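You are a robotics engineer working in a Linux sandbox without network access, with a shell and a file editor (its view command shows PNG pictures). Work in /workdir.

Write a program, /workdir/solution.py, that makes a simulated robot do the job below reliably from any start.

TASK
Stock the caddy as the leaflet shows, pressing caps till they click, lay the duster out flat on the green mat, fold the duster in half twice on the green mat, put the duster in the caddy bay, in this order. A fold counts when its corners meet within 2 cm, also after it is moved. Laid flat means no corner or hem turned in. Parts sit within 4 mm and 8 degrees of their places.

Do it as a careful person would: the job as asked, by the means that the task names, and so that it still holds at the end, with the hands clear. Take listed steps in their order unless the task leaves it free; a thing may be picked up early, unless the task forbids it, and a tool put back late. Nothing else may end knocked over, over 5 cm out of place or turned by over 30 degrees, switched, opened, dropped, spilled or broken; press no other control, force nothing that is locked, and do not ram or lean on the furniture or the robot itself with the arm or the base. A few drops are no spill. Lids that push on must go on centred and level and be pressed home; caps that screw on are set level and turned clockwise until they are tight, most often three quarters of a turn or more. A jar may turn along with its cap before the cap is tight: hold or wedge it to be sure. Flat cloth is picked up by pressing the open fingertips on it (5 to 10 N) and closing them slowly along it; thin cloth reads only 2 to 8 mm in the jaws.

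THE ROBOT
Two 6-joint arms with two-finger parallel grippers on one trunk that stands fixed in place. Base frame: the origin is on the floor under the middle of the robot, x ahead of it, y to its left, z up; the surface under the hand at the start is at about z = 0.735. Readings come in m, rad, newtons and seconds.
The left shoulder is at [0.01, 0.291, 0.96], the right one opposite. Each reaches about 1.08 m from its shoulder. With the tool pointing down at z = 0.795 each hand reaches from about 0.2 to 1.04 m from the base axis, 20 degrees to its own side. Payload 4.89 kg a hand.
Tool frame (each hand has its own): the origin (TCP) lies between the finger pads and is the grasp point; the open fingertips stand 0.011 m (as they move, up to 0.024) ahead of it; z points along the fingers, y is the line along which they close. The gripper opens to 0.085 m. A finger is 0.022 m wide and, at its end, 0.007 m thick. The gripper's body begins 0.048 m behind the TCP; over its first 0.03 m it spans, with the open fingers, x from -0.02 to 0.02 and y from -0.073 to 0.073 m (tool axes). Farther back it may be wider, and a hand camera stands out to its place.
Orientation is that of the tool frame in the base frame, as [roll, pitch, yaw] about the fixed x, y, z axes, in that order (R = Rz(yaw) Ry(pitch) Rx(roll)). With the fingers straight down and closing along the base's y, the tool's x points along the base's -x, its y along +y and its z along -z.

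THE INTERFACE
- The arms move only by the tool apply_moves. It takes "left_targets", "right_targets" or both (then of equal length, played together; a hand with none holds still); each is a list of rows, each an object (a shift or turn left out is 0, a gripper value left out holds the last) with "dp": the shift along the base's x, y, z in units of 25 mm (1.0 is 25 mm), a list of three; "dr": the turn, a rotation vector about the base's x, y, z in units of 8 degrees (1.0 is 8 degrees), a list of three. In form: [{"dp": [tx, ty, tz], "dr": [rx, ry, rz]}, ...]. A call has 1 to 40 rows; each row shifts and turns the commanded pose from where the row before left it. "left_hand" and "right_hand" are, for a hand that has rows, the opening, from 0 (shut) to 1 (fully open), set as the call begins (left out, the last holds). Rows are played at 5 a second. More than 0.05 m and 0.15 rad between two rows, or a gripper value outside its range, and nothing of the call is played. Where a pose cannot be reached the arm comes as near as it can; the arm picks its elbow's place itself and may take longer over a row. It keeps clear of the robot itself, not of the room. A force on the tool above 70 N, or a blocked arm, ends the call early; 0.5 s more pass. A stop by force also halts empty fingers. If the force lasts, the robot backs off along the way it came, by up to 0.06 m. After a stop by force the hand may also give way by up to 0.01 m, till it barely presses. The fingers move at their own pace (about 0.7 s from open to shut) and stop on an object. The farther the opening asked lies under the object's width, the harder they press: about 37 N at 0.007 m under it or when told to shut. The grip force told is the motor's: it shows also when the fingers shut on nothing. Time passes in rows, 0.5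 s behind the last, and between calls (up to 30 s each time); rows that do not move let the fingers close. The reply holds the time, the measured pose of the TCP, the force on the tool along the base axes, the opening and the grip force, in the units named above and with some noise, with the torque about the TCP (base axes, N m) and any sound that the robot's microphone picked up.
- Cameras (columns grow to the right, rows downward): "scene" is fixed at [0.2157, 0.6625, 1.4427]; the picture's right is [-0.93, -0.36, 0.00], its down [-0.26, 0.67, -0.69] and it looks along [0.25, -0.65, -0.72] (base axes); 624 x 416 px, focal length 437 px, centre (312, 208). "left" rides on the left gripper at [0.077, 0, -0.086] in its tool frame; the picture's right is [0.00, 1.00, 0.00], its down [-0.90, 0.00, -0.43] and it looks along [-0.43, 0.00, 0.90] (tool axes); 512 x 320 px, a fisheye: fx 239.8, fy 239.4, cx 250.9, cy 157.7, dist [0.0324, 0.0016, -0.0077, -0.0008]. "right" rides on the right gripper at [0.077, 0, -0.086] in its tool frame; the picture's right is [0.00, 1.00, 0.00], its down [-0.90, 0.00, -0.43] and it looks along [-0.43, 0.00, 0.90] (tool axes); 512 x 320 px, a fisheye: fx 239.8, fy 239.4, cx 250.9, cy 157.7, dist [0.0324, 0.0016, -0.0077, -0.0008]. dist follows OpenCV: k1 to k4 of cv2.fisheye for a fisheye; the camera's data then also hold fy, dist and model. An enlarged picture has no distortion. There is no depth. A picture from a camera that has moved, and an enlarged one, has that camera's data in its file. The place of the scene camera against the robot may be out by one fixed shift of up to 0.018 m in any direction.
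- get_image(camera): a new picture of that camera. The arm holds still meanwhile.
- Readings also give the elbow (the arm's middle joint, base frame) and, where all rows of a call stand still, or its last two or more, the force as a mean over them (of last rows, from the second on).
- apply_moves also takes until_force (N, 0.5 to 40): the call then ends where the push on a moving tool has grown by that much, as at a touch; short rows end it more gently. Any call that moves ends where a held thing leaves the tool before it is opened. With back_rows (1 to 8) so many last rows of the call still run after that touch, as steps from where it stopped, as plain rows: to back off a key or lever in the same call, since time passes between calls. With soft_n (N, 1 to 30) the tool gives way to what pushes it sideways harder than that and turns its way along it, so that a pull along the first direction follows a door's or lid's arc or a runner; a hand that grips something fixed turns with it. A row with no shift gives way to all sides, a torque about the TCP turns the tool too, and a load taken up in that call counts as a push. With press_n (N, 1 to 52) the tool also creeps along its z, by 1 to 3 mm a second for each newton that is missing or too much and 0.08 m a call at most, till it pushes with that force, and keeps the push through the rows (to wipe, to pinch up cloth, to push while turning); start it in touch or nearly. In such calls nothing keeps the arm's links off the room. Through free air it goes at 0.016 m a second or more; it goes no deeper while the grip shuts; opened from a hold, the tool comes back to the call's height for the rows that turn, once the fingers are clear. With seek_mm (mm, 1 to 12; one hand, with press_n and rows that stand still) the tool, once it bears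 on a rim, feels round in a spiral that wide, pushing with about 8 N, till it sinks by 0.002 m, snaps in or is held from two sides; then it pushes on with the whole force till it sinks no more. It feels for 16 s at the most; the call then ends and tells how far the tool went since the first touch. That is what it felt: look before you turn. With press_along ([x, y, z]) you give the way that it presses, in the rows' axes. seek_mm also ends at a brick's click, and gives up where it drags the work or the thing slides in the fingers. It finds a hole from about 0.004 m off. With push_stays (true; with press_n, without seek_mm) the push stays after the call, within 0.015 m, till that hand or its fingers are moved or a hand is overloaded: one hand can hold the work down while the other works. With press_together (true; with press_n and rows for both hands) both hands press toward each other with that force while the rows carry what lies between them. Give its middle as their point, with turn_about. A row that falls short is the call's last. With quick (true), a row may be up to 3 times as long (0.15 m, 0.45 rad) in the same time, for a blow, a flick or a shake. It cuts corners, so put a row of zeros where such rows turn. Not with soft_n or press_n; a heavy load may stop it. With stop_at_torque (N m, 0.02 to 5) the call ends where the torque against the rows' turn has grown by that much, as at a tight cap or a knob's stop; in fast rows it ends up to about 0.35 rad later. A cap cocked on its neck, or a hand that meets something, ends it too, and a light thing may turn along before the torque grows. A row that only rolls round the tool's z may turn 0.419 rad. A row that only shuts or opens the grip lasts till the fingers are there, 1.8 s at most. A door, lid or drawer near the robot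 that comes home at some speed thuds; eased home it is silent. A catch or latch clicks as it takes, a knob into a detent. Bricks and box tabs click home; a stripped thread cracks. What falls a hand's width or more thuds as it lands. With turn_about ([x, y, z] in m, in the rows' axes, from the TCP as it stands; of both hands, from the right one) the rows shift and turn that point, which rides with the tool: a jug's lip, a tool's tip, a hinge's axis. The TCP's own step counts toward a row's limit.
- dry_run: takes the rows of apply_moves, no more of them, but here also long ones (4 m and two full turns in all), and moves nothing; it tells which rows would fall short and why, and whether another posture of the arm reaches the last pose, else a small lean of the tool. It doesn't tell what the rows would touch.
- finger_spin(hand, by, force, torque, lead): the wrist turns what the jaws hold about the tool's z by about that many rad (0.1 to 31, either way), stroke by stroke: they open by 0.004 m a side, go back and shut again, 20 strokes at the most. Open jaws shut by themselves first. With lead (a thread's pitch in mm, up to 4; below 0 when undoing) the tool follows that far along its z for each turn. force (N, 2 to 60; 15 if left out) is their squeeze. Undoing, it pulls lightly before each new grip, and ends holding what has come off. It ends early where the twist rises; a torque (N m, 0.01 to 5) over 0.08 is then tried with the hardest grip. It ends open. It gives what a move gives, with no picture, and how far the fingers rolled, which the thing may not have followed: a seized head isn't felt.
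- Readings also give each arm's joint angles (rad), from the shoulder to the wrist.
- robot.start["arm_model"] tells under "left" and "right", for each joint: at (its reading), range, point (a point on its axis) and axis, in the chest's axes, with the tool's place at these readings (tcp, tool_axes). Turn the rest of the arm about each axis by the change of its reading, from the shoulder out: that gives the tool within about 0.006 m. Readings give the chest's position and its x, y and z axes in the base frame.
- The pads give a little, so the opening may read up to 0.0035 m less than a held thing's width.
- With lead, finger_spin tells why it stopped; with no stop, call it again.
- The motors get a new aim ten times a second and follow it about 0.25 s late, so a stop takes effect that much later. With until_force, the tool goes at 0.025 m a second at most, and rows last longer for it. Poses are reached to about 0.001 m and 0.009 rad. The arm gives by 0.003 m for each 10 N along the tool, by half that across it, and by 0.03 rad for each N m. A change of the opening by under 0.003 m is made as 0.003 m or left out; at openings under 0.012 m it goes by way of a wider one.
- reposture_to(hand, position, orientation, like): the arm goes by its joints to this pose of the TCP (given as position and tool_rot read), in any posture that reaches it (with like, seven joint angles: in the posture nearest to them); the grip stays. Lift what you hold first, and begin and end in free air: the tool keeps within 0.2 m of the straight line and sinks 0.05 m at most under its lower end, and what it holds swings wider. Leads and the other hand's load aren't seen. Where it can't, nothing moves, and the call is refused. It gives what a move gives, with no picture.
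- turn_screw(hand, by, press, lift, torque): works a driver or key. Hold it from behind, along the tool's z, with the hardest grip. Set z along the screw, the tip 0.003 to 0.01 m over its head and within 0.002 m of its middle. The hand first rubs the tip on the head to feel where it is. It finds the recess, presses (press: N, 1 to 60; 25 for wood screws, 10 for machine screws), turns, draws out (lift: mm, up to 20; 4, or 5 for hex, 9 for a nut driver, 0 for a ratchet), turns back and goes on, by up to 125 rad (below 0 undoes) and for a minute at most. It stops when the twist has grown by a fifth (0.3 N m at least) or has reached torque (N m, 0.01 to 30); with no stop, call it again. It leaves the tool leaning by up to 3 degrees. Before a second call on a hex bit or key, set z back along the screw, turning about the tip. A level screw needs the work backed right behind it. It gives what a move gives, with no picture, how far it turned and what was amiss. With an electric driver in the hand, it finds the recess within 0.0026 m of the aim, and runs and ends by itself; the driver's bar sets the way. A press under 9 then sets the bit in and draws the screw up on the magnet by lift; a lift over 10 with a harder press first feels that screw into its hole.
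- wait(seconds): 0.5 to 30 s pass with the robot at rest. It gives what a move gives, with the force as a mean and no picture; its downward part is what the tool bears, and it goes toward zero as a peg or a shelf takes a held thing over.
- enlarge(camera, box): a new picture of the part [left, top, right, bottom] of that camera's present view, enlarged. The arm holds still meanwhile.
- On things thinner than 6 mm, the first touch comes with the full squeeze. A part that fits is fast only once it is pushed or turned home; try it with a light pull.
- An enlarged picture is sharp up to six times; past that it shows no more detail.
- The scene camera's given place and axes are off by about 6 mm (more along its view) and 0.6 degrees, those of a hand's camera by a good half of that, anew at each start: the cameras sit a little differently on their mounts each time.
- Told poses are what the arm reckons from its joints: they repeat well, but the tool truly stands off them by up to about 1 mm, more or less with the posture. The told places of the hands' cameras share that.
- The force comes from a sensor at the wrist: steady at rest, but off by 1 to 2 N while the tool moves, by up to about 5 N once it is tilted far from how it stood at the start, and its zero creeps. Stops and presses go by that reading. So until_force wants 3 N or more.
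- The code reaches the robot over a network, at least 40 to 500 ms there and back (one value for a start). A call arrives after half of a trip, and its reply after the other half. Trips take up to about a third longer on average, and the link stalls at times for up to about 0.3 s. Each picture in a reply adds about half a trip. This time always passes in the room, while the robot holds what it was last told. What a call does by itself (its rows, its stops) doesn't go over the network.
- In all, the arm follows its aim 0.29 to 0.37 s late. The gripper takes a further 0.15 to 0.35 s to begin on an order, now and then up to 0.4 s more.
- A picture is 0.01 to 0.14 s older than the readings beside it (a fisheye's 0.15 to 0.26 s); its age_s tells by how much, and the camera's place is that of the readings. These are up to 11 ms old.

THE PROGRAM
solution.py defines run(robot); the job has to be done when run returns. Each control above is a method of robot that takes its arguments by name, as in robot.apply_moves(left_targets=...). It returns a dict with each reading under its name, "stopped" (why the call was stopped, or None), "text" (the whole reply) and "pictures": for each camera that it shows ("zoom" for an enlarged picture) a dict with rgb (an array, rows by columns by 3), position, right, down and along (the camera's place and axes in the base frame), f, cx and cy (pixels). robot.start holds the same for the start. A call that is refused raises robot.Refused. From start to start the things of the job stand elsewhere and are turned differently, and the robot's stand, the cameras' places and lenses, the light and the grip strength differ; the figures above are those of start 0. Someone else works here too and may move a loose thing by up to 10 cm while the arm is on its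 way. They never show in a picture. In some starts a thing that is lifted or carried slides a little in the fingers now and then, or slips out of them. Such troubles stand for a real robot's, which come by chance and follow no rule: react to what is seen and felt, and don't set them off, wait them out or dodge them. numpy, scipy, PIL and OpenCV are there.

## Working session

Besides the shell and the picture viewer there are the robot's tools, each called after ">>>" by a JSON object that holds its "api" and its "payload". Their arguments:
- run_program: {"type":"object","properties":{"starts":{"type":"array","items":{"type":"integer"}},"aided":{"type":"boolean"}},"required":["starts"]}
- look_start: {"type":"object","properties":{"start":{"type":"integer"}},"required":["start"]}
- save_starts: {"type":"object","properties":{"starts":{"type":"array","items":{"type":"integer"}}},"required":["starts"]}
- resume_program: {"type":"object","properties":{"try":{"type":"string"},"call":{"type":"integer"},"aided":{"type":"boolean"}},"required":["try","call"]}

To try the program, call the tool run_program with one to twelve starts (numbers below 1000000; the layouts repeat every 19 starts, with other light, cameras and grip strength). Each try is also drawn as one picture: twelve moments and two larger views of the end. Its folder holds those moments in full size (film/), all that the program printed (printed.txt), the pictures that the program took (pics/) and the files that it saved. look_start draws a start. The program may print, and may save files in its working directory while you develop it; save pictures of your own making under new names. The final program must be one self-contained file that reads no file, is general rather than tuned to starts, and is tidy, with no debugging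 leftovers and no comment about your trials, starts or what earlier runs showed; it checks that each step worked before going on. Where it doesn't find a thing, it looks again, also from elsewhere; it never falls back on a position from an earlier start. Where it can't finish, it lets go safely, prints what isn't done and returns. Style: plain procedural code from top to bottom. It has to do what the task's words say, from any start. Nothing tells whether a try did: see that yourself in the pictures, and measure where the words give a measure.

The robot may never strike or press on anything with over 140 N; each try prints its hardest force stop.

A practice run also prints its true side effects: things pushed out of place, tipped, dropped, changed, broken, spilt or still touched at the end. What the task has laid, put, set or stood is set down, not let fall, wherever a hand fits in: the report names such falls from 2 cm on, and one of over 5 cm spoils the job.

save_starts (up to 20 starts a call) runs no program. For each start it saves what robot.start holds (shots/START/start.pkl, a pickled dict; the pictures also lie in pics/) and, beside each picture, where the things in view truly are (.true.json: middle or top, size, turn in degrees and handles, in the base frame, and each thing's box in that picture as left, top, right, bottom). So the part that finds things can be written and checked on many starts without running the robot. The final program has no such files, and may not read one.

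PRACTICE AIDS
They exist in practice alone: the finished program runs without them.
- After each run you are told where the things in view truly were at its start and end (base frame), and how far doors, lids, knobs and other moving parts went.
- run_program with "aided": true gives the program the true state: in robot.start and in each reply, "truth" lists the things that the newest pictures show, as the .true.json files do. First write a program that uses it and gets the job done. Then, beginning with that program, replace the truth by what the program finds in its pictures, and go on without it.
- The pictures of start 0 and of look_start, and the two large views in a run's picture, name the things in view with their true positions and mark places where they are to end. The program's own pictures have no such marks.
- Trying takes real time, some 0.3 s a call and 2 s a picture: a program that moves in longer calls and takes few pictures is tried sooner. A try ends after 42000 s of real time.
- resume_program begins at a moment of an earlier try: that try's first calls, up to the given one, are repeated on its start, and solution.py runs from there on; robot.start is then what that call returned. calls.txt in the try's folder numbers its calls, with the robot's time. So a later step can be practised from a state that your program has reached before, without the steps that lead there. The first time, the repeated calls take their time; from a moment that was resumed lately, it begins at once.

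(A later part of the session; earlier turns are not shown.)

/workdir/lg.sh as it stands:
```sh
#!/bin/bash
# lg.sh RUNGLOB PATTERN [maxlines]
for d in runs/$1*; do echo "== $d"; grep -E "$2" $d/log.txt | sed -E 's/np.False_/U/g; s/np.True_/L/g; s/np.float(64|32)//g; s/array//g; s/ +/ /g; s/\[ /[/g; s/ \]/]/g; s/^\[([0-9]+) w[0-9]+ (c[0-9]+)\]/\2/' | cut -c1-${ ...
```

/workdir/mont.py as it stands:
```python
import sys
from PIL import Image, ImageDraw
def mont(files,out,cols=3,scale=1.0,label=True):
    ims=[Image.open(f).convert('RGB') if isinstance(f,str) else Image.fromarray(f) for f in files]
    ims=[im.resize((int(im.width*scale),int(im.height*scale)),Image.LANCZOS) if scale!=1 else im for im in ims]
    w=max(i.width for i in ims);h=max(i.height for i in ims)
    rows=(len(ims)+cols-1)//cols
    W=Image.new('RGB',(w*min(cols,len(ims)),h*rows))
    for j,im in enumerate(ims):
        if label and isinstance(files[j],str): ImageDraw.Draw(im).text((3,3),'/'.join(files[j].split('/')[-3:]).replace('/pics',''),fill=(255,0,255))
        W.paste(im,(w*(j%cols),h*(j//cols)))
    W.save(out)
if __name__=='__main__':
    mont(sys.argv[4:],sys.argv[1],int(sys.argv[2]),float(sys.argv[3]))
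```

>>> {"api": "run_program", "payload": {"starts": [0,1,18,6], "aided": true}}

```text
start 0: the program ran to its end; ended at 248 s after 137 calls; force stops 1, the hardest at 96 N; side effects: none; picture: runs/020_start0/film.png
truly, at the start (base frame, m): cleaning caddy middle [0.417, -0.156, 0.748], turned -88.0 degrees; cleaner bottle middle [0.706, -0.31, 0.779], turned -120.0 degrees; swab tube middle [0.391, -0.35, 0.77], turned -94.0 degrees; dusting brush middle [0.513, -0.306, 0.775], turned -5.0 degrees; air blower middle [0.398, -0.481, 0.787], turned 50.0 degrees; bottle cap middle [0.591, -0.359, 0.747], turned 0.0 degrees; tube cap middle [0.521, -0.357, 0.745], turned -156.0 degrees; brush cap middle [0.323, -0.324, 0.749], turned 140.0 degrees; duster middle [0.694, -0.178, 0.755], its own corners [[0.612, -0.231, 0.739], [0.607, -0.146, 0.741], [0.744, -0.201, 0.755], [0.746, -0.27, 0.736]], 21% lying open; green mat top [0.458, 0.171, 0.737], turned -86.0 degrees; caddy bay top [0.393, -0.156, 0.741], turned -88.0 degrees; radio housing middle [0.563, -0.574, 0.795], turned -86.0 degrees; short antenna middle [0.628, -0.499, 0.784], turned 94.0 degrees; channel knob middle [0.46, -0.531, 0.745], turned 94.0 degrees; antenna holder middle [0.628, -0.499, 0.747], turned -86.0 degrees; volume knob middle [0.435, -0.612, 0.743], turned 94.0 degrees
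truly, at the end (base frame, m): cleaning caddy middle [0.417, -0.156, 0.748], turned -88.0 degrees; cleaner bottle middle [0.706, -0.31, 0.779], turned -120.0 degrees; swab tube middle [0.391, -0.35, 0.77], turned -94.0 degrees; dusting brush middle [0.513, -0.306, 0.775], turned -5.0 degrees; air blower middle [0.398, -0.481, 0.787], turned 50.0 degrees; bottle cap middle [0.591, -0.359, 0.747], turned 0.0 degrees; tube cap middle [0.521, -0.357, 0.745], turned -156.0 degrees; brush cap middle [0.323, -0.324, 0.749], turned 140.0 degrees; duster middle [0.467, 0.159, 0.738], its own corners [[0.35, -0.008, 0.738], [0.619, 0.053, 0.756], [0.587, 0.324, 0.74], [0.299, 0.279, 0.738]], 99% lying open; green mat top [0.458, 0.171, 0.737], turned -86.0 degrees; caddy bay top [0.393, -0.156, 0.741], turned -88.0 degrees; red tape gun middle [0.407, 0.482, 0.764], turned 14.0 degrees; spares carton right bottom flap middle [0.289, 0.691, 0.74], turned to -0.0 degrees (shut 90.0, open 0.0); spares carton right wall middle [0.378, 0.697, 0.74], turned to 2.0 degrees (shut 90.0, open 0.0)
truly, parts that move: spares carton right top flap turns from 90 (shut) to 0 (open) degrees: -0 at the start, -0 to -0 on the way, -0 at the end; spares carton right wall turns from 90 (shut) to 0 (open) degrees: 2 at the start, 2 to 2 on the way, 2 at the end; spares carton back top flap turns from 90 (shut) to 0 (open) degrees: 0 at the start, 0 to 0 on the way, 0 at the end; spares carton back wall turns from 90 (shut) to 0 (open) degrees: 178 at the start, 178 to 178 on the way, 178 at the end; spares carton right bottom flap turns from 90 (shut) to 0 (open) degrees: -0 at the start, -0 to -0 on the way, -0 at the end

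start 1: the program ran to its end; ended at 119 s after 73 calls; force stops 0; side effects: none; picture: runs/020_start1/film.png
truly, at the start (base frame, m): cleaning caddy middle [0.565, -0.132, 0.748], turned -87.0 degrees; cleaner bottle middle [0.499, -0.41, 0.779], turned -176.0 degrees; swab tube middle [0.617, -0.461, 0.77], turned 43.0 degrees; dusting brush middle [0.84, -0.267, 0.775], turned -11.0 degrees; air blower middle [0.647, -0.348, 0.787], turned -141.0 degrees; bottle cap middle [0.498, -0.324, 0.747], turned 63.0 degrees; tube cap middle [0.708, -0.272, 0.745], turned 56.0 degrees; brush cap middle [0.674, -0.422, 0.749], turned -103.0 degrees; duster middle [0.831, -0.123, 0.755], its own corners [[0.77, -0.166, 0.736], [0.747, -0.094, 0.756], [0.919, -0.096, 0.736], [0.895, -0.179, 0.743]], 23% lying open; green mat top [0.624, 0.196, 0.737], turned -87.0 degrees; caddy bay top [0.541, -0.134, 0.741], turned -87.0 degrees; channel knob middle [0.615, -0.505, 0.745], turned 93.0 degrees; radio housing middle [0.717, -0.55, 0.795], turned -87.0 degrees; short antenna middle [0.784, -0.477, 0.784], turned 93.0 degrees; volume knob middle [0.589, -0.587, 0.743], turned 93.0 degrees; leaflet middle [0.954, 0.188, 0.868], turned -86.0 degrees
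truly, at the end (base frame, m): cleaning caddy middle [0.565, -0.132, 0.748], turned -87.0 degrees; cleaner bottle middle [0.499, -0.41, 0.779], turned -176.0 degrees; swab tube middle [0.617, -0.461, 0.77], turned 43.0 degrees; dusting brush middle [0.84, -0.267, 0.775], turned -11.0 degrees; air blower middle [0.647, -0.348, 0.787], turned -141.0 degrees; bottle cap middle [0.498, -0.324, 0.747], turned 63.0 degrees; tube cap middle [0.708, -0.272, 0.745], turned 56.0 degrees; brush cap middle [0.674, -0.422, 0.749], turned -103.0 degrees; duster middle [0.747, 0.22, 0.749], its own corners [[0.655, 0.208, 0.746], [0.788, 0.047, 0.767], [0.702, 0.304, 0.757], [0.715, 0.368, 0.738]], 34% lying open; green mat top [0.624, 0.196, 0.737], turned -87.0 degrees; caddy bay top [0.541, -0.134, 0.741], turned -87.0 degrees; leaflet middle [0.954, 0.188, 0.868], turned -86.0 degrees; red tape gun middle [0.578, 0.508, 0.764], turned 13.0 degrees; spares carton right bottom flap middle [0.463, 0.718, 0.74], turned to -0.0 degrees (shut 90.0, open 0.0); spares carton back bottom flap middle [0.457, 0.753, 0.747], turned to 0.0 degrees (shut 90.0, open 0.0); spares carton right wall middle [0.553, 0.723, 0.74], turned to 2.0 degrees (shut 90.0, open 0.0)
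truly, parts that move: spares carton right bottom flap turns from 90 (shut) to 0 (open) degrees: -0 at the start, -0 to -0 on the way, -0 at the end; spares carton back bottom flap turns from 90 (shut) to 0 (open) degrees: 0 at the start, 0 to 0 on the way, 0 at the end; spares carton right wall turns from 90 (shut) to 0 (open) degrees: 2 at the start, 2 to 2 on the way, 2 at the end; spares carton back wall turns from 90 (shut) to 0 (open) degrees: 178 at the start, 178 to 178 on the way, 178 at the end; spares carton right top flap turns from 90 (shut) to 0 (open) degrees: -0 at the start, -0 to -0 on the way, -0 at the end; spares carton back top flap turns from 90 (shut) to 0 (open) degrees: 0 at the start, 0 to 0 on the way, 0 at the end

start 18: the program ran to its end; ended at 441 s after 196 calls; force stops 0; side effects: none; picture: runs/020_start18/film.png
truly, at the start (base frame, m): cleaning caddy middle [0.57, -0.133, 0.748], turned -93.0 degrees; cleaner bottle middle [0.715, -0.275, 0.779], turned 90.0 degrees; swab tube middle [0.502, -0.428, 0.77], turned -87.0 degrees; dusting brush middle [0.557, -0.375, 0.775], turned 169.0 degrees; air blower middle [0.439, -0.301, 0.787], turned 75.0 degrees; bottle cap middle [0.619, -0.276, 0.747], turned -73.0 degrees; tube cap middle [0.701, -0.411, 0.745], turned -121.0 degrees; brush cap middle [0.628, -0.396, 0.749], turned 127.0 degrees; duster middle [0.822, -0.19, 0.757], its own corners [[0.784, -0.228, 0.736], [0.737, -0.176, 0.743], [0.84, -0.208, 0.796], [0.877, -0.29, 0.736]], 20% lying open; green mat top [0.653, 0.189, 0.737], turned -93.0 degrees; caddy bay top [0.545, -0.132, 0.741], turned -93.0 degrees; radio housing middle [0.672, -0.563, 0.795], turned -93.0 degrees; short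 antenna middle [0.745, -0.496, 0.784], turned 87.0 degrees; channel knob middle [0.575, -0.508, 0.745], turned 87.0 degrees; volume knob middle [0.541, -0.587, 0.743], turned 87.0 degrees; antenna holder middle [0.745, -0.496, 0.747], turned -93.0 degrees
truly, at the end (base frame, m): cleaning caddy middle [0.57, -0.133, 0.748], turned -93.0 degrees; cleaner bottle middle [0.715, -0.275, 0.779], turned 90.0 degrees; swab tube middle [0.502, -0.428, 0.77], turned -87.0 degrees; dusting brush middle [0.557, -0.375, 0.775], turned 169.0 degrees; air blower middle [0.439, -0.301, 0.787], turned 75.0 degrees; bottle cap middle [0.619, -0.276, 0.747], turned -73.0 degrees; tube cap middle [0.701, -0.411, 0.745], turned -121.0 degrees; brush cap middle [0.628, -0.396, 0.749], turned 127.0 degrees; duster middle [0.729, 0.192, 0.74], its own corners [[0.764, -0.011, 0.739], [0.65, 0.216, 0.742], [0.782, 0.397, 0.743], [0.57, 0.202, 0.738]], 63% lying open; green mat top [0.653, 0.189, 0.737], turned -93.0 degrees; caddy bay top [0.545, -0.132, 0.741], turned -93.0 degrees; channel knob middle [0.575, -0.508, 0.745], turned 87.0 degrees; radio housing middle [0.672, -0.563, 0.795], turned -93.0 degrees; volume knob middle [0.541, -0.587, 0.743], turned 87.0 degrees; short antenna middle [0.745, -0.496, 0.784], turned 87.0 degrees
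truly, parts that move: spares carton right bottom flap turns from 90 (shut) to 0 (open) degrees: -0 at the start, -0 to -0 on the way, -0 at the end; spares carton back bottom flap turns from 90 (shut) to 0 (open) degrees: 0 at the start, 0 to 0 on the way, 0 at the end; spares carton right wall turns from 90 (shut) to 0 (open) degrees: 2 at the start, 2 to 2 on the way, 2 at the end; spares carton back wall turns from 90 (shut) to 0 (open) degrees: 178 at the start, 178 to 178 on the way, 178 at the end; spares carton right top flap turns from 90 (shut) to 0 (open) degrees: -0 at the start, -0 to -0 on the way, -0 at the end; spares carton back top flap turns from 90 (shut) to 0 (open) degrees: 0 at the start, 0 to 0 on the way, 0 at the end

start 6: the program ran to its end; ended at 122 s after 72 calls; force stops 0; side effects: none; picture: runs/020_start6/film.png
truly, at the start (base frame, m): cleaning caddy middle [0.45, 0.02, 0.749], turned 1.0 degrees; cleaner bottle middle [0.683, -0.187, 0.779], turned 134.0 degrees; swab tube middle [0.416, -0.159, 0.77], turned -113.0 degrees; dusting brush middle [0.42, -0.247, 0.775], turned 179.0 degrees; air blower middle [0.491, -0.188, 0.787], turned -41.0 degrees; bottle cap middle [0.605, -0.207, 0.747], turned 1.0 degrees; tube cap middle [0.619, -0.076, 0.745], turned 112.0 degrees; brush cap middle [0.729, -0.095, 0.749], turned 32.0 degrees; duster middle [0.709, 0.032, 0.755], its own corners [[0.651, -0.014, 0.736], [0.624, 0.056, 0.756], [0.795, 0.064, 0.736], [0.777, -0.02, 0.743]], 23% lying open; green mat top [0.484, 0.338, 0.737], turned -84.0 degrees; caddy bay top [0.45, -0.005, 0.742], turned 1.0 degrees; short antenna middle [0.683, -0.324, 0.784], turned 96.0 degrees; radio housing middle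 [0.621, -0.401, 0.795], turned -84.0 degrees; leaflet middle [0.825, 0.335, 0.868], turned -84.0 degrees; antenna holder middle [0.683, -0.324, 0.747], turned -84.0 degrees; channel knob middle [0.516, -0.363, 0.745], turned 96.0 degrees
truly, at the end (base frame, m): cleaning caddy middle [0.45, 0.02, 0.749], turned 1.0 degrees; cleaner bottle middle [0.683, -0.187, 0.779], turned 134.0 degrees; swab tube middle [0.416, -0.159, 0.77], turned -113.0 degrees; dusting brush middle [0.42, -0.247, 0.775], turned 179.0 degrees; air blower middle [0.491, -0.188, 0.787], turned -41.0 degrees; bottle cap middle [0.605, -0.207, 0.747], turned 1.0 degrees; tube cap middle [0.619, -0.076, 0.745], turned 112.0 degrees; brush cap middle [0.729, -0.095, 0.749], turned 32.0 degrees; duster middle [0.57, 0.382, 0.747], its own corners [[0.608, 0.457, 0.739], [0.622, 0.224, 0.762], [0.573, 0.46, 0.773], [0.408, 0.483, 0.738]], 43% lying open; green mat top [0.484, 0.338, 0.737], turned -84.0 degrees; caddy bay top [0.45, -0.005, 0.742], turned 1.0 degrees; red tape gun middle [0.419, 0.647, 0.764], turned 16.0 degrees; leaflet middle [0.825, 0.335, 0.868], turned -84.0 degrees
truly, parts that move: spares carton right top flap turns from 90 (shut) to 0 (open) degrees: -0 at the start, -0 to -0 on the way, -0 at the end; spares carton right wall turns from 90 (shut) to 0 (open) degrees: 2 at the start, 2 to 2 on the way, 2 at the end
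```

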